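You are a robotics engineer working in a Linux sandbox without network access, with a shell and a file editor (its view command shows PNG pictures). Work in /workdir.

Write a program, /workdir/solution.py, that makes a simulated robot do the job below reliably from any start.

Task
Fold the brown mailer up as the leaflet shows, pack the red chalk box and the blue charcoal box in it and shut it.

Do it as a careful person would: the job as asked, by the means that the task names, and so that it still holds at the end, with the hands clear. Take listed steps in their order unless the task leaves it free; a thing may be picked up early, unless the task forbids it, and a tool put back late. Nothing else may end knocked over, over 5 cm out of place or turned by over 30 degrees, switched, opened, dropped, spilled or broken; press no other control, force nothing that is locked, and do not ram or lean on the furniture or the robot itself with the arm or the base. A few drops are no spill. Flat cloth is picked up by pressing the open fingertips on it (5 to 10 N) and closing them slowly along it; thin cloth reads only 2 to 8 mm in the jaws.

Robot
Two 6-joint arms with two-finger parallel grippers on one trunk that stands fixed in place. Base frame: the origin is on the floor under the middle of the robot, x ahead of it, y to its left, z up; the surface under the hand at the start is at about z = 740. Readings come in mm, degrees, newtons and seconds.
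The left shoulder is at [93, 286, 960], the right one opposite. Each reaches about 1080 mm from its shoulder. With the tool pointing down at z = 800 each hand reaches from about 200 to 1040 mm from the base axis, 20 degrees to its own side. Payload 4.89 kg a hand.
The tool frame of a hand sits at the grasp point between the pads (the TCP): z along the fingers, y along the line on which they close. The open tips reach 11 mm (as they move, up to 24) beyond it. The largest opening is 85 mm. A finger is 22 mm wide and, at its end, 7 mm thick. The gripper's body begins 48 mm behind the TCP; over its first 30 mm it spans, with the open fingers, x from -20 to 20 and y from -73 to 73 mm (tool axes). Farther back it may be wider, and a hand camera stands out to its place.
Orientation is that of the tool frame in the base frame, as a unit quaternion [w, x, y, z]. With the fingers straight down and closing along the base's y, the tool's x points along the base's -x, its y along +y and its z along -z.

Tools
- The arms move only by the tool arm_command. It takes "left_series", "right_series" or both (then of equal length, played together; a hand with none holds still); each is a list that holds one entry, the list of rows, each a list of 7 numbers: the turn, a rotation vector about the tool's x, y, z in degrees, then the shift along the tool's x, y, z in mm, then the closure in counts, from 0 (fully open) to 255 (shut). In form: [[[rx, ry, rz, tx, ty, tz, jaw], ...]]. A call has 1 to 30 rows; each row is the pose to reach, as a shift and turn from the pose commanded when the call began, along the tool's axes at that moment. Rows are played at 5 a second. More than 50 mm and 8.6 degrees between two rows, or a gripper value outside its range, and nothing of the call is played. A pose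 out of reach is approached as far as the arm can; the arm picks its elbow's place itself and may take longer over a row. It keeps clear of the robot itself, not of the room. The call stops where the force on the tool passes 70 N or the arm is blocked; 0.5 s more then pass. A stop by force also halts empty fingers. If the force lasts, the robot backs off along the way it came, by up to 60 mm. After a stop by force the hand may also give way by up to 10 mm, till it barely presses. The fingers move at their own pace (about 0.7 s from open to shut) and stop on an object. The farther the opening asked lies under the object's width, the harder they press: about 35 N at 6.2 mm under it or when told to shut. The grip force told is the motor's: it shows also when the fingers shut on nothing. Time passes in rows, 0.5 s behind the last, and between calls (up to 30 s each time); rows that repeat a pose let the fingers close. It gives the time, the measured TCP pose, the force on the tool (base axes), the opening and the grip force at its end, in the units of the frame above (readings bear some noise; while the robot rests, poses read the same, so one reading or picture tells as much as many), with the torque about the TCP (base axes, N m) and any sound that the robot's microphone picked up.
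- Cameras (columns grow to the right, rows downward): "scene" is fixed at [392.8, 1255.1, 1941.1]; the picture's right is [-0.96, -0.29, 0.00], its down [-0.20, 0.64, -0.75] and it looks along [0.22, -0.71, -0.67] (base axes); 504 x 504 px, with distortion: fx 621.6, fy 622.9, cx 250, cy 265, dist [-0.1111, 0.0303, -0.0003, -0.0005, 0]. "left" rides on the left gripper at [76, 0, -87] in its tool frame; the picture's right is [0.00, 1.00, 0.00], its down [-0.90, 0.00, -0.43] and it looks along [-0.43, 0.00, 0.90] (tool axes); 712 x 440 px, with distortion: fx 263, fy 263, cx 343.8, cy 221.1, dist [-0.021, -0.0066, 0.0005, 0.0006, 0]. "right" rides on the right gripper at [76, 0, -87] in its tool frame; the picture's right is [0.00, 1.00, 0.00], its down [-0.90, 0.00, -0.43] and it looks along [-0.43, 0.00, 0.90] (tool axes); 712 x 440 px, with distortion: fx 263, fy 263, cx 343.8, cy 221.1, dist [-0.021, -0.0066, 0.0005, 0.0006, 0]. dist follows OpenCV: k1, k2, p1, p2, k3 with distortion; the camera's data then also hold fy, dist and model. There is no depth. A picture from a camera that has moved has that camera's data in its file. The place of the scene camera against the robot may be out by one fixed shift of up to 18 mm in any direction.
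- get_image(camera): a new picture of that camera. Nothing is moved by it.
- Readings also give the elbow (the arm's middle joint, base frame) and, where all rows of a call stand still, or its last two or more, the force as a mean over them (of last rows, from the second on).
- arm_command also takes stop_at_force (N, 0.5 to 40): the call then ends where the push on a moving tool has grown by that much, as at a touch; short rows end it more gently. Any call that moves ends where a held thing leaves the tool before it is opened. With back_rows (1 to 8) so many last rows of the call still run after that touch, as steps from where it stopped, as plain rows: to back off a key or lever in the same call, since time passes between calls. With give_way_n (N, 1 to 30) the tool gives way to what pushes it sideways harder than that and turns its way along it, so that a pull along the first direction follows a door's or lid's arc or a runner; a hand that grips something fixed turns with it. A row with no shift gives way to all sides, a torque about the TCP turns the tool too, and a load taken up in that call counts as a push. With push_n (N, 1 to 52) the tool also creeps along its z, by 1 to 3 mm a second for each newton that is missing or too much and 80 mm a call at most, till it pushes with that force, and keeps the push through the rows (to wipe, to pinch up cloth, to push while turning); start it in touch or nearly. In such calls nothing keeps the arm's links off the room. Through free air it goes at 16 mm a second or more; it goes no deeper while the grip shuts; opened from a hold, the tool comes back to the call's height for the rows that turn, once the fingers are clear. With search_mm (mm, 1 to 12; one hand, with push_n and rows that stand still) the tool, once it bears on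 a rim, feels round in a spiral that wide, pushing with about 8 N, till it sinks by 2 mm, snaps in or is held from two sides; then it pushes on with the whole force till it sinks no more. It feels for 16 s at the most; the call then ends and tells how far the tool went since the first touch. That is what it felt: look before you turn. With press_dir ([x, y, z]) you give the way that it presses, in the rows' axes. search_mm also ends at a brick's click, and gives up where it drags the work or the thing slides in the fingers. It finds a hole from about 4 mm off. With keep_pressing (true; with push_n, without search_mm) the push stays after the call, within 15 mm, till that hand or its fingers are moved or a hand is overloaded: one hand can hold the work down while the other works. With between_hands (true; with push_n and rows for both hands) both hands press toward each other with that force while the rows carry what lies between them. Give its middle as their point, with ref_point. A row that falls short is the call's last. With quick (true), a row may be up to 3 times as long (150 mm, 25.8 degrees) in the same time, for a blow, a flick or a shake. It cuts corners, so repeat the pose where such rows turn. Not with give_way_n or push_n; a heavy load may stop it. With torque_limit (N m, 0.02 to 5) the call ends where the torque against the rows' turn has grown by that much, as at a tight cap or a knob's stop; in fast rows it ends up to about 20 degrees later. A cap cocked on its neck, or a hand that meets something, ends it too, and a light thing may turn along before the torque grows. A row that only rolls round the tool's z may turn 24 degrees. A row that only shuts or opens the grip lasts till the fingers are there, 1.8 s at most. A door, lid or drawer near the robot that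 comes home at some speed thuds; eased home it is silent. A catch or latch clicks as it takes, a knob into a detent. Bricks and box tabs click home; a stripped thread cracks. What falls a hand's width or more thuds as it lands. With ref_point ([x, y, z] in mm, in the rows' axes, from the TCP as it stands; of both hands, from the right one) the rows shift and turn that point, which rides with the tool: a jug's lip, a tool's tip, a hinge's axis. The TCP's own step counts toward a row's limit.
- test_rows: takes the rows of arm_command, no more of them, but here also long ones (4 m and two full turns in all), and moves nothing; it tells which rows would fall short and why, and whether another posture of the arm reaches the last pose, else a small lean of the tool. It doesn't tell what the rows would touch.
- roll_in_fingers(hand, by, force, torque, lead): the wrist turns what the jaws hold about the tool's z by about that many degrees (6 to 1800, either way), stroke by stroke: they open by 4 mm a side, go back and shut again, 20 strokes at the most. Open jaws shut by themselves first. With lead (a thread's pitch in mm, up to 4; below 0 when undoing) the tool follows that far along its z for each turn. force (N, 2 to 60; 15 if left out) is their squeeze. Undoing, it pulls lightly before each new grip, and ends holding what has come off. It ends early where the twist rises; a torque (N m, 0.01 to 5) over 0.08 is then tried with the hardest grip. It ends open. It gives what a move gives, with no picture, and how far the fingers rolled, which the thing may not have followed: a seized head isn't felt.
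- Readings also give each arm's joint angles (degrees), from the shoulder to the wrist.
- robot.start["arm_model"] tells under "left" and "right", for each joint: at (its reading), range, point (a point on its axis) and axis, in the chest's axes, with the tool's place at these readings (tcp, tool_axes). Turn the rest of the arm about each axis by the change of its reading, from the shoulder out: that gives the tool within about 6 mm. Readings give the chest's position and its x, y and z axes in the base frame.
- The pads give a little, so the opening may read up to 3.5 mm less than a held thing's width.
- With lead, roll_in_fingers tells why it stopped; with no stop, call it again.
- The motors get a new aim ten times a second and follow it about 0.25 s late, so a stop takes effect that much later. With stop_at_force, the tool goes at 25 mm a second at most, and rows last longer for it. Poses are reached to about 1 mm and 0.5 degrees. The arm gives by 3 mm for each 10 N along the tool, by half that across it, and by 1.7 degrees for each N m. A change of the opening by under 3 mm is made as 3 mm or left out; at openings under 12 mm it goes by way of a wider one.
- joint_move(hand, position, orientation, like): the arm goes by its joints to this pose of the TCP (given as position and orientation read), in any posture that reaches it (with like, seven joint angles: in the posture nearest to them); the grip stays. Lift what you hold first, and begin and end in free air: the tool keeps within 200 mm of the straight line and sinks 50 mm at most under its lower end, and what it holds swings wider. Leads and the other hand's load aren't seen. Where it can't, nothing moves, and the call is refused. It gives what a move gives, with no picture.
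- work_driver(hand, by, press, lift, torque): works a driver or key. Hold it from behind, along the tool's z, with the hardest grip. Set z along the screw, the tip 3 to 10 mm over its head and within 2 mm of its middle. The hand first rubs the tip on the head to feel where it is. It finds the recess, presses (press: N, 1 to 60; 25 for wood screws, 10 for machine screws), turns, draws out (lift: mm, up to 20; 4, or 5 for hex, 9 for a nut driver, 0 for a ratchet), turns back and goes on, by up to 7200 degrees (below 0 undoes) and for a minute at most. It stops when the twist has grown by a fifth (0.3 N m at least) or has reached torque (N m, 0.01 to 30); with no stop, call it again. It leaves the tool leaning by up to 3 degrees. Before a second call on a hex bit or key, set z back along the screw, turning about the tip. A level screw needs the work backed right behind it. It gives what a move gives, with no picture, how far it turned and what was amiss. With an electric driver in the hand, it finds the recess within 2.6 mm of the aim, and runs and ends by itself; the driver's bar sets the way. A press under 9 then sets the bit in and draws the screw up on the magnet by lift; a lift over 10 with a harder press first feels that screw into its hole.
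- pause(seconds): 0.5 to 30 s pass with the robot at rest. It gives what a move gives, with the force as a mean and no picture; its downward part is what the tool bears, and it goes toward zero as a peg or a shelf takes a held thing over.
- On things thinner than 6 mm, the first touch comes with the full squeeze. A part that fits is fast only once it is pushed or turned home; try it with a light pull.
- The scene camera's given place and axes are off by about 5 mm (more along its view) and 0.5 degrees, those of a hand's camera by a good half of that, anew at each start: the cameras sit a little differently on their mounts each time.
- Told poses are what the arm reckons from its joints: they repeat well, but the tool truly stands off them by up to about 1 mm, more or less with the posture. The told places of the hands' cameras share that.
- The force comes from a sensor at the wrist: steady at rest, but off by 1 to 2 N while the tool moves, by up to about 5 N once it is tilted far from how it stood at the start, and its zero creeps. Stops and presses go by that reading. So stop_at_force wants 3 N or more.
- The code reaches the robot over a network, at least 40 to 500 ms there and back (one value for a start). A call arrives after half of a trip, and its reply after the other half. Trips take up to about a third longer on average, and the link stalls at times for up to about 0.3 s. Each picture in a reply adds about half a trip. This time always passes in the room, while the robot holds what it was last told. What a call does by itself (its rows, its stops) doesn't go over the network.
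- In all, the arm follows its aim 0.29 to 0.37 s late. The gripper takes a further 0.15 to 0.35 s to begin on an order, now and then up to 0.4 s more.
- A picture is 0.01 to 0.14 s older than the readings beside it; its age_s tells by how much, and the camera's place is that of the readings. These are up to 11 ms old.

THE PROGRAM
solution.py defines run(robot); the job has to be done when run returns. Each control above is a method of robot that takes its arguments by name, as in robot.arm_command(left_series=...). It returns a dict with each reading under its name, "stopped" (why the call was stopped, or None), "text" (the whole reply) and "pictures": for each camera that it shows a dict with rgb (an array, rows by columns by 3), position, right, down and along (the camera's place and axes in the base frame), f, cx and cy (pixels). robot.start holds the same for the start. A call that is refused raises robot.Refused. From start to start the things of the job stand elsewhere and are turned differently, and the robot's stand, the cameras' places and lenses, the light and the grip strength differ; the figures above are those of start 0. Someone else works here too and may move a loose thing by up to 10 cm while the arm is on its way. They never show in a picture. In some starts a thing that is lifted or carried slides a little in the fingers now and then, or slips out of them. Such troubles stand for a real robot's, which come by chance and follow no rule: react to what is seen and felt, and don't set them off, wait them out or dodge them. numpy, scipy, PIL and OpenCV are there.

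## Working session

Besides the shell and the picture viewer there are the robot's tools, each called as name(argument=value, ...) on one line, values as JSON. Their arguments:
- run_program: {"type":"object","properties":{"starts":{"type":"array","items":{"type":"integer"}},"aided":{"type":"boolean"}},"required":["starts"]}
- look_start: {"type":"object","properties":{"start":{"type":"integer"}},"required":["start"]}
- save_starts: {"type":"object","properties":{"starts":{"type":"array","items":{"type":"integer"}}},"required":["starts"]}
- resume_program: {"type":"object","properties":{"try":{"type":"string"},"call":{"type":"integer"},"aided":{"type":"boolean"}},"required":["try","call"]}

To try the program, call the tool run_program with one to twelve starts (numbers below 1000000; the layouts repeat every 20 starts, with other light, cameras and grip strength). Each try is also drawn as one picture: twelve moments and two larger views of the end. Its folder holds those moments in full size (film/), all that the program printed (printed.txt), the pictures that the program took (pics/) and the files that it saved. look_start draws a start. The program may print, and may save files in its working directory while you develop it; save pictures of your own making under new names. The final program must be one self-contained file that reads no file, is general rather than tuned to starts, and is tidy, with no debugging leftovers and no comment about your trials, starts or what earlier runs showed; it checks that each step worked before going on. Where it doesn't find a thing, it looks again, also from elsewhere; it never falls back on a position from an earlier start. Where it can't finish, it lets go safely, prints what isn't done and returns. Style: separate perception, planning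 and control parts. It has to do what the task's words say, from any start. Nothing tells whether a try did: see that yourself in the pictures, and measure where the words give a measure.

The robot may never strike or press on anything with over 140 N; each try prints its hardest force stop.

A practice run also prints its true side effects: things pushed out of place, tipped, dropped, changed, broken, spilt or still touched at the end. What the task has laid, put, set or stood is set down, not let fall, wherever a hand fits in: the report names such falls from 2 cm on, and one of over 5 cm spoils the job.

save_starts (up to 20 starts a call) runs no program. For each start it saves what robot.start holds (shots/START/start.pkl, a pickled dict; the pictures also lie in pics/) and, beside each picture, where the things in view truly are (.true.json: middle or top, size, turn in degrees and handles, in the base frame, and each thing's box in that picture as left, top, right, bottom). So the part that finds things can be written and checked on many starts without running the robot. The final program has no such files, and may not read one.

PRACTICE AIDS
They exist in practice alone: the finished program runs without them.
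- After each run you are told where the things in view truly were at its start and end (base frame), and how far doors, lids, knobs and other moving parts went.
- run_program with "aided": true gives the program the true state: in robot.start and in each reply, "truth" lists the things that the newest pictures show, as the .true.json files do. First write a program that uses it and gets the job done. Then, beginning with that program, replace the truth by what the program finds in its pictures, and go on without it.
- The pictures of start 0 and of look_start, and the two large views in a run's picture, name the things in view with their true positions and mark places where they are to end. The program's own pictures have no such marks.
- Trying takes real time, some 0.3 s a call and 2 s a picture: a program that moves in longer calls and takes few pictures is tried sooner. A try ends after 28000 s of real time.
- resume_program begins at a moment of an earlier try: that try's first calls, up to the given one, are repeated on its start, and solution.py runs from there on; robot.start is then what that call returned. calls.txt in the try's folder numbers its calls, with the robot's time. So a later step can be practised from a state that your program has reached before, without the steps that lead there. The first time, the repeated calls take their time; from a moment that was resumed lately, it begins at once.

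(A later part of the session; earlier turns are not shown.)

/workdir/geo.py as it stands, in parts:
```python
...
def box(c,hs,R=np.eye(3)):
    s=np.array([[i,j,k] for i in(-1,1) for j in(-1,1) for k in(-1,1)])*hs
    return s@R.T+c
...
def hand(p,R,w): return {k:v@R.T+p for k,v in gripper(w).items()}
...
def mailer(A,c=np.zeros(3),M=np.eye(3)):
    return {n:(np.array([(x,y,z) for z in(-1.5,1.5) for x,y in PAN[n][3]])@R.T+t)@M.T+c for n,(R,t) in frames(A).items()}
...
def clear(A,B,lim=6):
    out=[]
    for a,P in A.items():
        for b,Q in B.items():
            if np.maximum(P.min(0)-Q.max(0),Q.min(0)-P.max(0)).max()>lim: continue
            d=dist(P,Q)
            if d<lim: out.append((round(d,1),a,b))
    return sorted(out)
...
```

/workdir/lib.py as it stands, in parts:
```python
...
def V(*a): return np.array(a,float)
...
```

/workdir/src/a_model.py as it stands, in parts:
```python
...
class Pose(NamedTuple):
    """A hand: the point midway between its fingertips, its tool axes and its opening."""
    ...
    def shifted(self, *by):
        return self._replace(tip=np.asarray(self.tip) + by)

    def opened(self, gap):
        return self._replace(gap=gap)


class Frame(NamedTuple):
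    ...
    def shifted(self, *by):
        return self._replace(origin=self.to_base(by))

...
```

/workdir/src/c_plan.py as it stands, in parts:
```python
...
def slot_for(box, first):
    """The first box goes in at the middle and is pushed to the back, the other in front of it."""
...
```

```bash
cd /workdir && cat src/b_see.py dev.py dry2.py t.py solution.py
```

```text
# =============================================================================
# Perception: finding the blank and the boxes in the pictures of the hands' cameras
# =============================================================================

class Picture:
    """A hand camera's picture, in which points of the room can be looked up."""
    FINGERS_FROM = 0.13     # lower in the picture (as a slope) the fingers hide the view

    def __init__(self, data):
        self.rgb = np.float32(data["rgb"])
        self.position = np.array(data["position"])
        self.axes = np.array([data["right"], data["down"], data["along"]])
        self.focal = vec(data["f"], data.get("fy", data["f"]))
        self.centre = vec(data["cx"], data["cy"])
        self.distortion = vec(*data.get("dist", (0, 0, 0, 0, 0)))
        self.lightness = cv2.GaussianBlur(np.log(self.rgb[..., :2].mean(-1) + 10), (0, 0), 0.8)

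    def project(self, points):
        """The pixels of these points, and which of them are in free view."""
        local = (points - self.position) @ self.axes.T
        x, y = np.moveaxis(local[..., :2] / np.maximum(local[..., 2:], 1), -1, 0).clip(-1.7, 1.7)
        k1, k2, p1, p2, k3 = self.distortion
        r = x * x + y * y
        gain = 1 + k1 * r + k2 * r ** 2 + k3 * r ** 3
        pixels = np.stack([x * gain + 2 * p1 * x * y + p2 * (r + 2 * x * x),
                           y * gain + 2 * p2 * x * y + p1 * (r + 2 * y * y)], -1)
        pixels = pixels * self.focal + self.centre
        inside = ((pixels > 2) & (pixels < vec(*self.rgb.shape[1::-1]) - 3)).all(-1)
        return pixels, inside & (y < self.FINGERS_FROM)

    def on_plane(self, pixels, height):
        """The points at this height that are seen at these pixels."""
        slopes = cv2.undistortPoints((pixels - self.centre)[:, None] / self.focal, np.eye(3),
                                     self.distortion)[:, 0]
        rays = np.column_stack([slopes, np.ones(len(slopes))]) @ self.axes
        return self.position + rays * (height - self.position[2]) / rays[:, 2:].clip(None, -1e-3)

    def lightness_at(self, points):
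        pixels, seen = self.project(points)
        return map_coordinates(self.lightness, np.moveaxis(pixels, -1, 0)[::-1], order=1,
                               mode="nearest"), seen


# --- The blank is lighter than the table and the floor, so it is found by its outline ---

def blank_outline():
    """Points along the outline of the flat blank, and the outward direction at each."""
    shapes = [np.float32(panel.outline) for panel in PANELS.values()]
    samples = []
    for shape in shapes:
        for start, end in zip(shape, np.roll(shape, 1, axis=0)):
            along = end - start
            count = max(1, round(np.linalg.norm(along) / 6))
            for share, sign in product((np.arange(count) + 0.5) / count, (1, -1)):
                point, outward = start + along * share, polar(bearing(along) + 90, sign)
                if all(cv2.pointPolygonTest(other, tuple(point + 7 * outward), False) < 0
                       for other in shapes):
                    samples.append((*point, CARD / 2, *outward, 0))
    return np.hsplit(np.array(samples), 2)


OUTLINE, OUTWARD = blank_outline()
CELL = 4.0                  # of the view from above in which the blank is sought
TABLE_CORNER, TABLE_CELLS = vec(380, -700), (200, 350)


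def outline_match(pictures, blank, span=3.0):
    """How much of the outline in view shows a step from light to dark, from -1 to 1."""
    points = blank.to_base(np.stack([OUTLINE - span * OUTWARD, OUTLINE + span * OUTWARD]))
    steps = []
    for picture in pictures:
        (inner, outer), seen = picture.lightness_at(points)
        steps.append(np.tanh((inner - outer) / 0.15)[seen.all(0)])
    steps = np.concatenate(steps)
    return steps.sum() / max(len(steps), len(OUTLINE) / 3)


def relief(image):
    return cv2.GaussianBlur(image, (0, 0), 0.8) - cv2.GaussianBlur(image, (0, 0), 3)


def rough_blank(pictures, table):
    """The best place and turn for the blank's shape in a view of the table from above."""
    cells = np.moveaxis(np.indices(TABLE_CELLS), 0, -1) * CELL + TABLE_CORNER
    plane = np.dstack([cells, np.full(TABLE_CELLS, table + CARD / 2)])
    view = np.zeros(TABLE_CELLS, np.float32)
    for picture in pictures:
        lightness, seen = picture.lightness_at(plane)
        view += np.tanh(relief(lightness) / 0.05) * cv2.erode(np.uint8(seen), np.ones((5, 5)))
    half, found = 76, []
    for yaw in range(-180, 180, 3):
        shape = np.zeros((2 * half + 1, 2 * half + 1), np.float32)
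        for panel in PANELS.values():
            corners = np.array(panel.outline) @ turn(Z, yaw)[:2, :2].T / CELL + half
            cv2.fillPoly(shape, [np.int32(corners[:, ::-1] * 16)], 1.0, shift=4)
        fit = cv2.filter2D(view, -1, relief(shape), borderType=cv2.BORDER_CONSTANT)
        found.append((fit.max(), yaw, np.unravel_index(fit.argmax(), fit.shape)))
    _, yaw, cell = max(found)
    return Frame(vec(*cells[cell], table), yaw)


def refined_blank(pictures, blank):
    """The best fit near a given place; None if the blank isn't there."""
    def moved(by):
        return Frame(blank.to_base((*by[:2], 0)), blank.yaw + by[2] / 3)

    by = np.zeros(3)
    for span in (7.0, 3.0):
        by = minimize(lambda by: -outline_match(pictures, moved(by), span), by,
                      method="Nelder-Mead",
                      options={"initial_simplex": by + span * np.vstack([np.eye(3), -np.ones(3)]),
                               "xatol": 0.05}).x
    return moved(by) if outline_match(pictures, moved(by)) > 0.45 else None


def locate_blank(pictures, table):
    return refined_blank(pictures, rough_blank(pictures, table))


# --- The boxes are found by their colour and placed by their silhouette ---

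DIRECTIONS = np.array([polar(angle) for angle in range(0, 360, 10)])


def within_reach(x, y):
    return 540 < x < 1000 and abs(y) < 650


def colour_strength(picture, box):
    rgb = cv2.GaussianBlur(picture.rgb, (0, 0), 0.8)
    return (rgb @ np.float32(box.colour).T).min(-1) / (rgb.sum(-1) + 40)


def colour_patches(picture, box):
    """The pixels of each patch that has the box's colour, which glare may wash out."""
    strength = colour_strength(picture, box)
    half_nearby = 0.4 * cv2.dilate(strength, np.ones((5, 5)))
    for least in (0.025, 0.045, 0.08, 0.14):
        mask = np.uint8(strength > np.maximum(half_nearby, least))
        _, labels, stats, _ = cv2.connectedComponentsWithStats(mask)
        for label in np.flatnonzero(stats[1:, cv2.CC_STAT_AREA] > 150) + 1:
            patch = labels == label
            if np.percentile(strength[patch], 80) > max(1.5 * least, 0.06):
                yield np.argwhere(patch)[:, ::-1]


def fit_box(picture, box, patch, floor):
    """The place at which the box would have this patch as its silhouette, and the misfit in mm."""
    hull = cv2.convexHull(np.float32(patch))[:, 0].astype(float)
    top = picture.on_plane(hull, floor + box.height)
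    (x, y), (one, other), angle = cv2.minAreaRect(np.float32(top[:, :2]))
    if not (0.6 < max(one, other) / box.length < 1.6 and within_reach(x, y)):
        return np.inf, None
    reach = (hull @ DIRECTIONS.T).max(0)
    scale = np.linalg.norm(top.mean(0) - picture.position) / picture.focal[0]

    def misfit(values):
        corners = Frame(vec(*values[:2], floor), values[2]).to_base(box_corners(box))
        return ((picture.project(corners)[0] @ DIRECTIONS.T).max(0) - reach - values[3]) * scale

    fit = least_squares(misfit, (x, y, angle + 90 * (one < other), 0), loss="soft_l1",
                        bounds=((-np.inf,) * 3 + (-1.5,), (np.inf,) * 3 + (2.5,)))
    return np.abs(fit.fun).mean() + scale / 2, Frame(vec(*fit.x[:2], floor), wrap(fit.x[2], 180))


def locate_box(pictures, box, floor):
    fits = [fit_box(picture, box, patch, floor)
            for picture in pictures for patch in colour_patches(picture, box)]
    misfit, place = min(fits, key=lambda fit: fit[0], default=(np.inf, None))
    return place if misfit < 4.5 else None
"""dev wrapper: logging, optional truth stubs"""
import sys,pickle,importlib,traceback,numpy as np
sys.path.insert(0,'/workdir')
import mailer as M
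np.set_printoptions(precision=1,suppress=True,linewidth=200)
SHORT={'front wall':'F','back wall':'B','lid':'lid','tuck flap':'tuck'}
for w,c in(('right','r'),('left','l')):
    SHORT.update({f'{w} front ear':c+'fe',f'{w} back ear':c+'be',f'{w} lid wing':c+'wing',f'{w} outer wall':c+'out',f'{w} wall top':c+'top',f'{w} inner wall':c+'in'})
class Spy:
    def __init__(s,robot,n=0):
        s.r=robot; s.start=robot.start; s.Refused=robot.Refused; s.n=n; s.T={}; s.old={}; s.job=None; s.step=''; s.pics=[]; s.f=open('log.txt','w'); s.pos={}
        s.absorb(robot.start)
    def log(s,*a): print(*a,file=s.f,flush=True)
    def absorb(s,r):
        t=r.get('truth') or []
        if isinstance(t,dict): t=t['things']
        for x in t: s.T[x['name'].replace('brown mailer ','')]=x
    def state(s):
        new={SHORT[n]:round(x['now']) for n,x in s.T.items() if 'now' in x and n in SHORT}
        w=s.job and s.job.work
        for n,k in(('brown mailer','M'),('blue charcoal box','blue'),('red chalk box','red')):
            x=s.T.get(n)
            if x:
                c=np.array(x['centre']); y=x['yaw']
                if w is not None: c=w.to_local(c); y=M.wrap(y-w.yaw)
                new[k]=(*[int(round(v)) for v in c],int(round(y)),x.get('tilt'))
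        d=' '.join(f'{k}={v}'.replace(', ',',') for k,v in sorted(new.items()) if s.old.get(k,0)!=v); s.old=new; return d
    def __getattr__(s,name):
        def call(**kw):
            fr=[f for f in traceback.extract_stack() if f.filename.endswith('mailer.py') and f.name not in('play','send','move','<genexpr>','<lambda>','attempt','<listcomp>','picture','run')]
            tag='.'.join(f.name for f in fr[-2:])
            r=getattr(s.r,name)(**kw); s.n+=1; s.absorb(r)
            hs=[h for h in('left','right') if h+'_series' in kw]
            o=' '.join(f"{h[0]}:F{np.array(r[h+'_ft_force'])} w{r[h+'_width']} g{r[h+'_gripper_force']}" for h in hs)
            ex=[l[:110] for l in r['text'].split('\n') if not l.startswith(('time','chest','left_','right_','left joints','right joints'))] if hs else [str(kw)]
            s.log(f"#{s.n} t{r.get('time')} {tag} {o} | {s.state()}",' '.join(ex)[:300])
            if name=='get_image':
                s.pics.append(dict(n=s.n,cam=kw['camera'],tag=tag,step=s.step,truth=dict(s.T),work=s.job.work and tuple(s.job.work),table=s.job.table,data={k:v for k,v in r['pictures'][kw['camera']].items() if k!='rgb'}))
                pickle.dump(s.pics,open('pics.pkl','wb'))
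            return r
        return call
def stubs(spy,which):
    fr=lambda x,z:M.Frame(np.array([*x['centre'][:2],z]),x['yaw'])
    if 'blank' in which:
        M.locate_blank=lambda pics,z:fr(spy.T['brown mailer'],z)
        M.blank_still_at=lambda pics,f:M.same_place(fr(spy.T['brown mailer'],0),f,8,3)
    if 'box' in which: M.locate_box=lambda pics,box,z,*a,**k:box.name in spy.T and fr(spy.T[box.name],z) or None
    if 'lid' in which: M.lid_is_shut=lambda p,w:spy.T['lid']['now']>85
def run(robot,stub=(),last=None,resume=None,hook=None):
    st=None
    if resume:
        st=pickle.load(open(f'/workdir/runs/{resume[0]}/state.pkl','rb'))[resume[1]]
    spy=Spy(robot,st['n'] if st else 0); stubs(spy,stub)
    job=spy.job=M.Job(spy); states={}; steps=job.steps(); k0=0
    if st:
        k0=resume[1]; job.table=st['table']; job.blank=st['blank']; job.boxes=st['boxes']
        if st['work']: job.work_at(st['work'])
        job.tray_holder=st['holder'] and job.hands[st['holder']]
        for side,(tcp,axes,gap) in st['hands'].items(): h=job.hands[side]; h.tcp,h.axes,h.gap=tcp,axes,gap
        spy.T={**st['T'],**spy.T}
    _s=M.Hand.stroke
    def stroke(h,*a,**k):
        v=_s(h,*a,**k); spy.log(f'   spring {v:.2f}'); return v
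    M.Hand.stroke=stroke
    for k,(name,step) in list(enumerate(steps))[k0:last]:
        states[k]=dict(n=spy.n,table=job.table,blank=job.blank,boxes=dict(job.boxes),work=job.work,holder=job.tray_holder and job.tray_holder.side,hands={s:(h.tcp,h.axes,h.gap) for s,h in job.hands.items()},T=dict(spy.T))
        pickle.dump(states,open('state.pkl','wb'))
        spy.step=name; spy.log(f'== {k} {name} (after call {spy.n})')
        try:
            step()
            if hook: hook(job,k,spy)
        except (M.Unfinished,robot.Refused) as e:
            spy.log('STOPPED',e); print('STOPPED at',k,name,'call',spy.n,str(e)[:300]); job.stand_clear(); break
    spy.old={}; d=spy.state(); spy.log('END',d); print('calls',spy.n,d)
"""kinematic dry run of mailer.py with clearances against the mailer model"""
import sys,traceback
from dry import *
import mailer as M, geo
np.set_printoptions(precision=0,suppress=True)
class D(Dry):
    def reply(s):
        r=super().reply()
        for h in HANDS: r[h+'_width']=min(85,s.w[h]+2.5); r[h+'_gripper_force']=20
        return r
    def arm_command(s,**kw):
        fr=[f for f in traceback.extract_stack() if f.filename.endswith('mailer.py') and f.name not in('play','send','move','<genexpr>','<lambda>','attempt')]
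        s.tag='.'.join(f'{f.name}:{f.lineno}' for f in fr[-2:])
        import io,contextlib
        b=io.StringIO()
        with contextlib.redirect_stdout(b): r=super().arm_command(**kw)
        if b.getvalue(): print(s.tag,b.getvalue().strip())
        if 'push_n' in kw:
            for h in HANDS: r[h+'_ft_force']=[0,0,2.9]
        return r
    def get_image(s,camera): return s.reply()
M.Picture=lambda d:None; M.attempt=lambda w,a:a(); M.lid_is_shut=lambda *a:True
M.Hand.press=lambda h,f,dwell=0:None
class F(np.ndarray): pass
src=open('/workdir/mailer.py').read()
import contextlib
_h=M.Hand.holding
@contextlib.contextmanager
def holding(h,hold):
    h.move(*hold.approach,speed=30); h.move(hold.approach[-1].shifted(0,0,-9)); yield
    h.back_off(*hold.step_off); h.move(*hold.leave)
M.Hand.holding=holding
import dry
_hand=dry.hand
def hand(p,R,w):
    g=_hand(p,R,w)
    for hd in job.hands.values():
        if hd.carrying and np.allclose(rob.pose[hd.name][0],p):
            L=110 if w<38 else 85; g['padbox']=geo.box(p+R[:,2]*(tiplen(w)-1.5),V(L/2,w/2,8.5),R)
    return g
dry.hand=hand
for e in map(float,sys.argv[1:] or [590,655]):
    print('edge',e); rob=D(e); job=M.Job(rob); job.work_at(M.Frame(V(e+17,0,740),-90.))
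    job.boxes={M.BLUE:M.Frame(V(e+100,370,740),0.),M.RED:M.Frame(V(e+100,-370,740),0.)}
    M.locate_box=lambda p,b,z:job.boxes[b]
    for n,st in job.steps()[3:]: st()
import dev
def run(robot): dev.run(robot,stub=('lid',))
import sys; sys.path.insert(0,'/workdir')
from t import run
```

```bash
cd /workdir && cat dry.py && cat geo.py | head -120
```

```text
"""dev only: kinematic stand-in for the robot"""
from geo import *
class Dry:
    Refused=RuntimeError
    def __init__(s,edge=592,c=(612,0),yaw=-90,start=9,quiet=False):
        st=pickle.load(open(f'/workdir/shots/{start}/start.pkl','rb')); s.edge=edge; s.quiet=quiet
        s.q={h:np.array(st[h+'_joint angles'],float) for h in HANDS}; s.w={h:85. for h in HANDS}
        s.pose={h:fk(h,s.q[h]) for h in HANDS}; s.t=0; s.n=0
        s.truth=[dict(name='brown mailer',centre=[c[0],c[1],741],yaw=yaw,tilt=0)]
        s.start=s.reply()
    def reply(s):
        r=dict(time=round(s.t,1),stopped=None,text='',truth=s.truth,pictures={c:None for c in('left','right','scene')})
        for h in HANDS:
            p,R=s.pose[h]; r.update({h+'_position':list(p),h+'_orientation':q_of(R),h+'_ft_force':[0,0,0],h+'_torque':[0,0,0],h+'_width':s.w[h],h+'_gripper_force':0,h+'_joint angles':list(s.q[h])})
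        return r
    def get_image(s,camera): s.n+=1; return s.reply()
    def pause(s,seconds): s.n+=1; return s.reply()
    def arm_command(s,left_series=None,right_series=None,**kw):
        s.n+=1; ser={h:v[0] for h,v in(('left',left_series),('right',right_series)) if v}; p0=dict(s.pose); msg={}
        N=len(next(iter(ser.values())))
        for i in range(N):
            for h,v in ser.items():
                r=v[i]; p,R=p0[h]; P=p+R@np.array(r[3:6]); T=R@Rot.from_rotvec(r[:3],degrees=True).as_matrix()
                q,e=ik(h,P,T,s.q[h]); dq=np.abs(q-s.q[h]).max(); s.q[h]=q; s.pose[h]=(P,T); s.w[h]=max(0,85.2-r[6]/3)
                rg=np.array(AM[h]['range']); m=np.minimum(q-rg[:,0],rg[:,1]-q); m[2]=99
                if e>1: msg[h+' REACH']=(i,round(e),q.round())
                elif m.min()<6: msg[h+' limit']=(i,int(m.argmin())+1,q.round())
                if dq>30: msg[h+' fast']=(i,round(dq))
                if abs(np.sin(np.radians(q[5])))<.25: msg[h+' wrist']=(i,round(q[5]))
            if i%2==0 or i==N-1:
                G={h:{**hand(*s.pose[h],s.w[h]),**armparts(h,s.q[h])} for h in HANDS}
                c=clear(G['left'],G['right'],15)
                if c and c[0][0]<msg.get('hands',(99,))[0]: msg['hands']=(float(c[0][0]),*c[0][1:],i)
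                for h in ser:
                    c=[x for x in clear(G[h],table(s.edge),5) if not x[1].startswith('pad')]
                    if c: msg[h+' table']=(float(c[0][0]),c[0][1],i)
        s.t+=N*.2+.7
        if msg: print('  !! call',s.n,msg)
        return s.reply()
"""dev only: offline geometry (gripper, arm, mailer), clearances, renderer"""
from lib import *
import cv2
from PIL import Image
AM=pickle.load(open('/workdir/shots/0/start.pkl','rb'))['arm_model']
def fk(h,q,full=False):
    m=AM[h]; R=np.eye(3); t=np.zeros(3); pts=[]; axs=[]
    for i in range(7):
        a=np.array(m['axis'][i]); p=np.array(m['point'][i])+V(0,0,960)
        pts.append(R@p+t); axs.append(R@a)
        if i==2: continue
        Q=Rot.from_rotvec(unit(a)*(q[i]-m['at'][i]),degrees=True).as_matrix()
        t=R@(p-Q@p)+t; R=R@Q
    P=R@(np.array(m['tcp'])+V(0,0,960))+t; T=R@np.array(m['tool_axes']).T
    return (P,T,pts,axs) if full else (P,T)
def ik(h,p,R,q=None):
    q=np.array(AM[h]['at'] if q is None else q,float)
    for it in range(120):
        P,T,pts,axs=fk(h,q,True)
        e=np.r_[(p-P)/300,Rot.from_matrix(R@T.T).as_rotvec()]
        if np.linalg.norm(e)<1e-3: break
        J=np.array([np.r_[np.cross(a,P-c)/300,a] for a,c in zip(axs,pts)]).T
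        d=np.degrees(J.T@np.linalg.solve(J@J.T+1e-3*np.eye(6),e)); d*=min(1,12/np.abs(d).max())
        q=np.clip(q+d,*np.array(AM[h]['range']).T)
    return q,np.linalg.norm(e)*300
def box(c,hs,R=np.eye(3)):
    s=np.array([[i,j,k] for i in(-1,1) for j in(-1,1) for k in(-1,1)])*hs
    return s@R.T+c
def link(a,b,hx,r):
    a=V(0,*a);b=V(0,*b);d=b-a;L=np.linalg.norm(d);z=d/L
    return box((a+b)/2,V(hx,r,L/2+r*.7),np.column_stack([V(1,0,0),np.cross(z,V(1,0,0)),z]))
def cyl(a,b,r,n=12):
    z=unit(b-a); x=unit(np.cross(z,V(.3,.5,.81))); y=np.cross(z,x); t=np.arange(n)*2*np.pi/n
    ring=r*(np.outer(np.cos(t),x)+np.outer(np.sin(t),y)); return np.vstack([a+ring,b+ring])
def tiplen(w): return 60.9+np.sqrt(57.5**2-(w/2-5.7)**2)+44.5-138.8
def gripper(w):
    out={}
    S0=V(13.2,60.9-138.8); S1=V(w/2+7.5,tiplen(w)-44.5); C1=S1+V(18,-6.5); D0=V(30.6,54.9-138.8); D1=C1-V(6.1,49.6)
    dl=np.arctan2(S1[1]-S0[1],S1[0]-S0[0])-np.arctan2(44,37); D1=D0+V(31.5*np.cos(dl)+6.1*np.sin(dl),31.5*np.sin(dl)-6.1*np.cos(dl))
    t=tiplen(w)
    for s,n in((1,'+'),(-1,'-')):
        f=V(1,s,1)
        out['pad'+n]=box(V(0,w/2+3.5,t-18.75),V(11,3.5,18.75))*f
        out['back'+n]=box(V(0,w/2+10.5,t-26),V(7.5,3.5,19))*f
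        out['knuckle'+n]=link(S1,C1,13,6)*f
        out['spring'+n]=link(S0,S1,19,5.5)*f
        out['coupler'+n]=link(D1,C1,13,6)*f
        out['driver'+n]=link(D0,D1,6,6)*f
    out['palm']=box(V(0,0,-75),V(18,30,25)); out['body']=cyl(V(0,0,-98),V(0,0,-200),38)
    out['block']=box(V(-45,0,-101),V(10,19,19)); out['cam']=box(V(81,0,-98),V(13,14,13),ry(-25)); out['mount']=box(V(52,0,-111),V(18,8,4),ry(-25))
    return out
def armparts(h,q):
    P,T,p,a=fk(h,q,True); z=T[:,2]
    w2=p[5]; w3=P-z*242; 
    d=unit(p[5]-p[4]); off=unit(w3-w2)
    el=p[3]+d*((p[4]-p[3])@d)
    return {'w3':cyl(w3+z*45,w3-z*58,42),'w23':cyl(w3,w2-off*58,42),'w1':cyl(p[4]-d*55,p[5],42),'fore':cyl(el,p[4],42),'upper':cyl(p[1],p[3],58)}
def hand(p,R,w): return {k:v@R.T+p for k,v in gripper(w).items()}
EAR=[(85,54),(128.5,54),(132.5,58),(132.5,91),(108,105.7),(85,107)]
WING=[(77,111),(87.5,113.4),(97,119.3),(107,128.5),(116.6,140.2),(125,153.5),(125,185.2),(77,202.2)]
def mir(P,sx,sy=1): return [(x*sx,y*sy) for x,y in P]
def rect(x0,x1,y0,y1): return [(x0,y0),(x1,y0),(x1,y1),(x0,y1)]
PAN={'base':(None,None,None,rect(-88,88,-51.5,51.5)),
 'front wall':('base',(0,-51.5),(-1,0),rect(-85,85,-109.4,-51.5)),'back wall':('base',(0,51.5),(1,0),rect(-85,85,51.5,109.5)),
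 'lid':('back wall',(0,109.5),(1,0),rect(-77,77,109.5,209)),'tuck flap':('lid',(0,209),(1,0),[(-71,209),(71,209),(71,240),(65,255),(50,261),(-50,261),(-65,255),(-71,240)])}
for s,n in((1,'right'),(-1,'left')):
    PAN[n+' front ear']=('front wall',(85*s,0),(0,-s),mir(EAR,s,-1)); PAN[n+' back ear']=('back wall',(85*s,0),(0,-s),mir(EAR,s))
    PAN[n+' lid wing']=('lid',(77*s,0),(0,-s),mir(WING,s))
    PAN[n+' outer wall']=('base',(88*s,0),(0,-s),mir(rect(88,146.3,-52.9,52.9),s))
    PAN[n+' wall top']=(n+' outer wall',(146.3*s,0),(0,-s),mir(rect(146.3,153.1,-48.9,48.9),s))
    PAN[n+' inner wall']=(n+' wall top',(153.1*s,0),(0,-s),mir([(153.1,-48.5),(209.3,-45.5),(209.3,45.5),(153.1,48.5)],s))
def frames(A):
    F={'base':(np.eye(3),V(0,0,1.5))}
    for n,(par,pv,ax,_) in PAN.items():
        if par:
            R,t=F[par]; Q=Rot.from_rotvec(V(*ax,0)*A.get(n,0),degrees=True).as_matrix(); p=V(*pv,0)
            F[n]=(R@Q,R@(p-Q@p)+t)
    return F
def mailer(A,c=np.zeros(3),M=np.eye(3)):
    return {n:(np.array([(x,y,z) for z in(-1.5,1.5) for x,y in PAN[n][3]])@R.T+t)@M.T+c for n,(R,t) in frames(A).items()}
def dist(A,B):
    """distance between convex hulls of point sets (GJK-like); 0 if overlapping"""
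    from scipy.optimize import nnls
    D=(A[:,None]-B[None]).reshape(-1,3)
    x,_=nnls(np.vstack([D.T,np.full(len(D),1e3)]),V(0,0,0,1e3)); return np.linalg.norm(D.T@x/x.sum())
def clear(A,B,lim=6):
    out=[]
    for a,P in A.items():
        for b,Q in B.items():
            if np.maximum(P.min(0)-Q.max(0),Q.min(0)-P.max(0)).max()>lim: continue
            d=dist(P,Q)
            if d<lim: out.append((round(d,1),a,b))
    return sorted(out)
def render(groups,eye,at,size=(640,480),f=900):
    from scipy.spatial import ConvexHull
    z=unit(at-eye); x=unit(np.cross(z,UP)); y=np.cross(z,x); W,H=size
    img=np.full((H,W,3),235,np.uint8); zb=np.full((H,W),0.)
    for parts,col in groups:
        for P in parts.values():
            hu=ConvexHull(P); C=(P-eye)@np.array([x,y,z]).T
            if C[:,2].min()<20: continue
            uv=C[:,:2]/C[:,2:]*f+V(W/2,H/2)
            for s,e in zip(hu.simplices,hu.equations):
                if e[:3]@(P[s[0]]-eye)>0: continue
                t=uv[s]; a=np.clip(np.floor(t.min(0)).astype(int),0,size); b=np.clip(np.ceil(t.max(0)).astype(int)+1,0,size)
                if (b<=a).any(): continue
                Mx=np.column_stack([t,np.ones(3)])
                if abs(np.linalg.det(Mx))<1e-3: continue
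                U,Vv=np.meshgrid(np.arange(a[0],b[0]),np.arange(a[1],b[1])); l=np.stack([U,Vv,U*0+1],-1)@np.linalg.inv(Mx)
                iz=l@(1/C[s,2]); sl=np.s_[a[1]:b[1],a[0]:b[0]]; m=(l>=-1e-6).all(-1)&(iz>zb[sl])
                zb[sl][m]=iz[m]; img[sl][m]=np.array(col)*(.65+.35*(e[:3]@unit(V(-.5,-.3,.8))))
    return img
def table(edge): return {'table':box(V(edge+400,0,725),V(400,700,15))}
```

```bash
cd /workdir && cat > clr.py <<'EOF'
"""dev: clearance of right-hand poses (work frame) against the folded tray and the left holder"""
import numpy as np, geo, mailer as M
from geo import V
def G(p,box=None):
    g=geo.hand(p.tcp,p.axes,p.gap+(2.5 if box else 0))
    if box: g['BOX']=geo.box(np.array(p.tip)+p.axes[:,2]*-1.5,V(box.length/2,box.width/2,8.5),p.axes)
    return g
def mirror(g): return {k:v*(-1,1,1) for k,v in g.items()}
def tray(lid=-35,tuck=80,wing=91):
    A={'front wall':88,'back wall':88,'lid':lid,'tuck flap':tuck}
    for w in('left','right'): A.update({w+' front ear':90,w+' back ear':90,w+' lid wing':wing,w+' outer wall':90,w+' wall top':90,w+' inner wall':90})
    return {k:v for k,v in geo.mailer(A).items() if 'ear' not in k and k!='base'}
def path(ps,n=6):
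    from scipy.spatial.transform import Slerp,Rotation as R
    for a,b in zip(ps,ps[1:]):
        sl=Slerp([0,1],R.from_matrix([a.axes,b.axes]))
        for t in np.linspace(0,1,n+1)[1:]:
            yield M.Pose(np.array(a.tip)*(1-t)+np.array(b.tip)*t,sl(t).as_matrix(),b.gap)
def check(ps,box=None,holder=M.WALL_GRIP.opened(9.6),lim=9,n=6,**k):
    T=tray(**k); H=mirror(G(holder)) if holder else {}
    for p in path(ps,n):
        g=G(p,box); c=geo.clear(g,{**T,**{'H'+k:v for k,v in H.items()}},lim)
        if c: print(np.round(p.tip),[(float(a),b,d) for a,b,d in c[:3]])
EOF
python - <<'EOF'
from clr import *
for box,first in((M.BLUE,True),(M.RED,False)):
    s=M.slot_for(box,first); print(box.name,s)
    ins=M.Pose(s.tip,M.ACROSS,box.width-3.5); ab=ins._replace(tip=(*s.tip[:2],88))
    check([ab.shifted(195,-10,0),ab.shifted(100,-5,0),ab,ins],box)
    print('open'); check([ins.opened(box.width+4),ab.opened(box.width+4)])
print('push'); it=M.in_tray
check([it(0,88),it(-26,88),it(-26,30),it(-26,16),it(8,14),it(5,26),it(0,44)])
EOF
```

```text
blue charcoal box Slot(tip=(8, 0, 14), y=32.5)
[91. -4. 88.] [(4.8, 'knuckle-', 'right lid wing'), (5.2, 'coupler-', 'right lid wing')]
[75. -3. 88.] [(4.1, 'knuckle-', 'right lid wing'), (4.5, 'coupler-', 'right lid wing')]
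[58. -2. 88.] [(5.0, 'knuckle-', 'right lid wing'), (5.4, 'coupler-', 'right lid wing')]
[25. -1. 88.] [(8.5, 'BOX', 'Hcoupler+')]
[ 8.  0. 88.] [(1.7, 'BOX', 'Hcoupler+'), (4.2, 'BOX', 'Hknuckle+')]
[ 8.  0. 76.] [(0.0, 'BOX', 'Hcoupler+'), (1.3, 'BOX', 'Hknuckle+'), (8.7, 'coupler-', 'tuck flap')]
[ 8.  0. 63.] [(1.3, 'BOX', 'Hknuckle+'), (2.0, 'BOX', 'Hcoupler+')]
[ 8.  0. 51.] [(9.0, 'BOX', 'Hcoupler+')]
[ 8.  0. 14.] [(3.8, 'knuckle+', 'front wall'), (3.8, 'knuckle-', 'back wall'), (3.9, 'knuckle-', 'lid')]
open
[ 8.  0. 26.] [(8.7, 'knuckle-', 'lid')]
[ 8.  0. 76.] [(8.2, 'coupler-', 'tuck flap')]
red chalk box Slot(tip=(8, -11.0, 21.5), y=-11.0)
[ 75. -14.  88.] [(8.9, 'knuckle-', 'right lid wing')]
[  8. -11.  88.] [(0.0, 'BOX', 'Hcoupler+'), (8.2, 'BOX', 'Hdriver+')]
[  8. -11.  77.] [(1.4, 'BOX', 'Hcoupler+'), (8.3, 'spring+', 'Hcoupler+')]
[  8. -11.  66.] [(6.9, 'BOX', 'Hcoupler+'), (7.9, 'spring+', 'Hcoupler+'), (8.6, 'spring+', 'Hdriver+')]
[  8. -11.  55.] [(5.6, 'back+', 'front wall'), (7.9, 'spring+', 'Hcoupler+'), (8.7, 'spring+', 'Hdriver+')]
[  8. -11.  44.] [(4.7, 'back+', 'front wall'), (7.9, 'spring+', 'Hcoupler+')]
[  8. -11.  33.] [(4.3, 'back+', 'front wall'), (7.9, 'spring+', 'Hcoupler+'), (8.9, 'palm', 'Hcoupler+')]
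[  8. -11.  22.] [(3.9, 'back+', 'front wall'), (4.3, 'knuckle+', 'front wall'), (7.0, 'spring+', 'front wall')]
open
[  8. -11.  33.] [(1.8, 'back+', 'front wall'), (7.9, 'spring+', 'Hcoupler+'), (8.6, 'pad+', 'front wall')]
[  8. -11.  44.] [(2.2, 'back+', 'front wall'), (7.9, 'spring+', 'Hcoupler+'), (8.9, 'palm', 'Hcoupler+')]
[  8. -11.  55.] [(3.4, 'back+', 'front wall'), (7.9, 'spring+', 'Hcoupler+'), (8.6, 'spring+', 'Hdriver+')]
[  8. -11.  66.] [(7.9, 'spring+', 'Hcoupler+'), (8.6, 'spring+', 'Hdriver+')]
[  8. -11.  77.] [(8.5, 'spring+', 'Hcoupler+')]
push
[  8. -26.  69.] [(7.9, 'spring+', 'Hcoupler+')]
[  8. -26.  59.] [(7.9, 'spring+', 'Hcoupler+')]
[  8. -26.  49.] [(6.9, 'block', 'Hbody'), (7.9, 'spring+', 'Hcoupler+')]
[  8. -26.  40.] [(4.5, 'block', 'Hbody'), (7.7, 'block', 'Hpalm'), (7.9, 'spring+', 'Hcoupler+')]
[  8. -26.  30.] [(4.2, 'block', 'Hbody'), (7.6, 'block', 'Hpalm'), (7.9, 'spring+', 'Hcoupler+')]
[  8. -26.  28.] [(4.2, 'block', 'Hbody'), (7.6, 'block', 'Hpalm'), (7.9, 'spring+', 'Hcoupler+')]
[  8. -26.  25.] [(4.2, 'block', 'Hbody'), (7.0, 'block', 'Hdriver+'), (7.6, 'block', 'Hpalm')]
[  8. -26.  23.] [(4.2, 'block', 'Hbody'), (5.9, 'block', 'Hdriver+'), (7.5, 'coupler+', 'front wall')]
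[  8. -26.  21.] [(4.2, 'block', 'Hbody'), (4.8, 'block', 'Hdriver+'), (5.1, 'coupler+', 'front wall')]
[  8. -26.  18.] [(2.8, 'coupler+', 'front wall'), (3.4, 'knuckle+', 'front wall'), (3.8, 'block', 'Hdriver+')]
[  8. -26.  16.] [(0.5, 'coupler+', 'front wall'), (1.2, 'knuckle+', 'front wall'), (1.9, 'block', 'Hcoupler+')]
[  8. -20.  16.] [(1.5, 'block', 'Hcoupler+'), (2.8, 'knuckle+', 'front wall'), (3.3, 'coupler+', 'front wall')]
[  8. -15.  15.] [(5.5, 'block', 'Hcoupler+'), (6.4, 'knuckle+', 'front wall'), (7.5, 'coupler+', 'front wall')]
[ 8. -9. 15.] [(8.9, 'palm', 'Hcoupler+')]
```

```bash
cd /workdir && sed -n '/== 10/,$p' runs/031_start4/log.txt | sed 's/stopped in row/stop/; s/the force on the tool changed.*/TOUCH/; s/ g[0-9.]* / /g' | cut -c1-170
```

```text
== 10 pack the blue charcoal box (after call 183)
#184 t485.0 insert.pick l:F[-0.7  0.1  0.5] w63.1 |  
#185 tNone insert.pick  |  {'camera': 'left'}
#186 t487.1 insert.pick l:F[-0.1 -0.4  0.9] w63.1 |  
#187 t489.2 pick.feel l:F[-0.5 -0.1  1.1] w63.1 |  
#188 t491.5 insert.pick l:F[ 0.1 -0.5  0.3] w34.4 | blue=(-327,99,9,-8,0) 
#189 t494.6 packed.insert l:F[ 0.  -0.7 -0.2] w34.4 | blue=(-201,-10,91,0,0) 
#190 t497.6 packed.insert l:F[-0.2 -0.2  0.1] w34.4 | blue=(-6,1,90,0,0) tuck=80 
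#191 t501.3 insert.feel l:F[-0.1 -0.6  0.8] w34.4 | blue=(-6,1,16,0,0) rfe=89 
#192 t503.2 insert.grip l:F[ 0.1 -0.6  0.7] w39.1 | M=(-1,2,2,0,0) blue=(-6,1,12,0,0) rfe=90 
#193 t504.9 packed.insert l:F[ 0.5  0.2 -0.1] w39.1 |  
#194 t507.0 packed.push_back l:F[-0.1 -0.3  0.3] w0.0 | rfe=89 
#195 t508.9 packed.push_back l:F[-1.1  0.3  3.3] w0.0 | M=(-1,3,2,0,0) blue=(-6,7,11,0,0) rfe=90 
#196 t511.7 push_back.feel l:F[-0.3 -0.4  0.9] w0.0 | M=(-1,6,2,-1,0) blue=(-5,38,11,-1,0) rbe=89 rfe=89 stop 9 (left hand): TOUCH
#197 t512.8 push_back.back_off l:F[ 0.4 -0.2  1.1] w0.0 | M=(-1,5,2,-1,0) blue=(-6,31,19,-1,31) rbe=90 
#198 t513.6 packed.push_back l:F[ 0.  -0.4  0.1] w0.0 | M=(-1,5,2,0,0) blue=(-6,37,12,0,0) lid=-35 rfe=90 
#199 t515.5 packed.lay_flat l:F[ 0.5 -0.2  0.8] w0.0 | rfe=89 
#200 t518.2 lay_flat.feel l:F[ 0.1 -0.4  1.7] w0.0 | M=(-1,5,1,0,0) blue=(-6,37,11,0,0) rfe=90 stop 9 (left hand): TOUCH
#201 t519.3 lay_flat.back_off l:F[ 0.3 -0.3  0.9] w0.0 | M=(-1,4,2,0,0) blue=(-6,37,12,0,0) 
#202 t520.4 packed.lay_flat l:F[0.2 0.  0.3] w0.0 |  
#203 t522.3 pack.packed l:F[0.2 0.1 0.3] w85.2 | blue=(-6,36,11,0,0) 
#204 tNone pack.packed  | M=(-1,4,1,0,0) {'camera': 'left'}
== 11 pack the red chalk box (after call 204)
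#205 t527.2 packed.hold_tray l:F[ 0.8 -1.7 -0.9] w31.9 | M=(-1,4,2,0,0) blue=(-6,36,12,0,0) 
#206 t529.7 packed.hold_tray l:F[ 1.  -1.5 -0.2] w31.9 |  
#207 t532.2 hold_tray.pinch_wall l:F[ 1.  -1.3 -0.6] w9.6 | blue=(-6,36,11,0,0) lbe=90 lin=87 
#208 t534.1 hold_tray.let_go_of_wall r:F[-1.2 -0.3 -1. ] w31.9 | blue=(-6,36,12,0,0) rbe=89 rfe=89 rtop=88 
#209 t535.4 hold_tray.let_go_of_wall r:F[-0.9 -0.3 -1.4] w31.9 | blue=(-6,37,12,0,0) 
#210 t537.4 packed.hold_tray r:F[ 1.  -0.5 -1.8] w0.0 | blue=(-6,37,11,0,0) 
#211 t540.1 insert.pick r:F[-0.3 -0.7 -0.5] w73.6 | blue=(-6,37,12,0,0) 
#212 tNone insert.pick  |  {'camera': 'right'}
#213 t542.3 insert.pick r:F[-0.5 -0.4 -0.2] w73.6 | blue=(-6,37,11,0,0) 
#214 t544.4 pick.feel r:F[-0.7 -1.4  0. ] w73.6 | blue=(-6,37,12,0,0) 
#215 t546.6 insert.pick r:F[-0.8 -1.2 -0.1] w44.9 | red=(369,20,9,90,0) 
#216 t551.3 packed.insert r:F[-0.6 -1.1 -1.3] w44.9 | red=(202,-20,89,-180,0) 
#217 t554.4 packed.insert r:F[-0.6 -5.9 -1.2] w44.9 | M=(-2,5,2,0,0) blue=(-8,37,12,0,0) red=(8,-9,88,-180,0) 
#218 t557.9 insert.feel r:F[-0.1 -0.9 -0.9] w44.9 | M=(-1,4,1,0,0) blue=(-6,37,11,0,0) red=(6,-9,22,-180,0) 
#219 t560.0 insert.grip r:F[ 1.7 -0.1 -0.1] w48.8 | F=89 M=(0,3,1,-1,0) blue=(-5,35,11,-1,0) red=(6,-10,11,179,0) 
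#220 t561.7 packed.insert r:F[-0.9 -1.2 -0.7] w49.2 | M=(0,4,2,0,0) blue=(-6,36,12,0,0) red=(6,-9,12,179,0) 
#221 t563.6 packed.lay_flat r:F[-0.8 -0.8  0.1] w0.0 | M=(0,4,1,0,0) blue=(-6,36,11,0,0) red=(6,-9,11,179,0) 
#222 t566.2 lay_flat.feel r:F[-0.2 -0.7  0.6] w0.0 | M=(-1,4,1,0,0) stop 9 (right hand): TOUCH
#223 t567.3 lay_flat.back_off r:F[-0.4 -0.5 -0.3] w0.0 | M=(-1,4,2,0,0) blue=(-6,36,12,0,0) red=(6,-9,12,-180,0) 
#224 t568.4 packed.lay_flat r:F[-0.5 -0.6  0. ] w0.0 |  
#225 t570.2 pack.packed r:F[-0.7 -0.8 -0.2] w84.8 | M=(0,4,1,0,0) blue=(-6,36,11,0,0) red=(6,-8,11,-180,0) 
#226 tNone pack.packed  | M=(-1,4,1,0,0) {'camera': 'right'}
== 12 shut the lid (after call 226)
#227 t572.8 shut_lid.let_go_of_wall l:F[ 0.7 -1.4 -0.7] w31.9 | lbe=89 ltop=92 
#228 t574.0 shut_lid.let_go_of_wall l:F[ 0.5 -1.8 -0.9] w31.9 |  
#229 t576.1 shut_lid l:F[ 2.6 -0.8  1.2] w0.0 |  
#230 t578.0 shut_lid.holding l:F[ 3.5 -0.6  0.9] w0.0 |  
#231 t579.1 shut_lid.holding l:F[ 4.2 -0.2  1.7] w0.0 |  
#232 t581.8 holding.press l:F[-1.3  0.2 21.3] w0.0 | lbe=90 lfe=90 
#233 t583.5 shut_lid r:F[-0.8 -0.9 -0.1] w84.8 |  right hand out of reach, approached as far as the arm can: row 4 (row 4: joint 3 at its end (1 is at the shoul
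STOPPED a pose is out of reach
END B=90 F=89 M=(-1,4,1,0,0) blue=(-6,36,11,0,0) lbe=90 lfe=90 lid=-35 lin=87 lout=90 ltop=92 lwing=91 rbe=89 red=(6,-8,11,-180,0) rfe=89 rin=91 rout=90 rtop=88 rwing=92 
```

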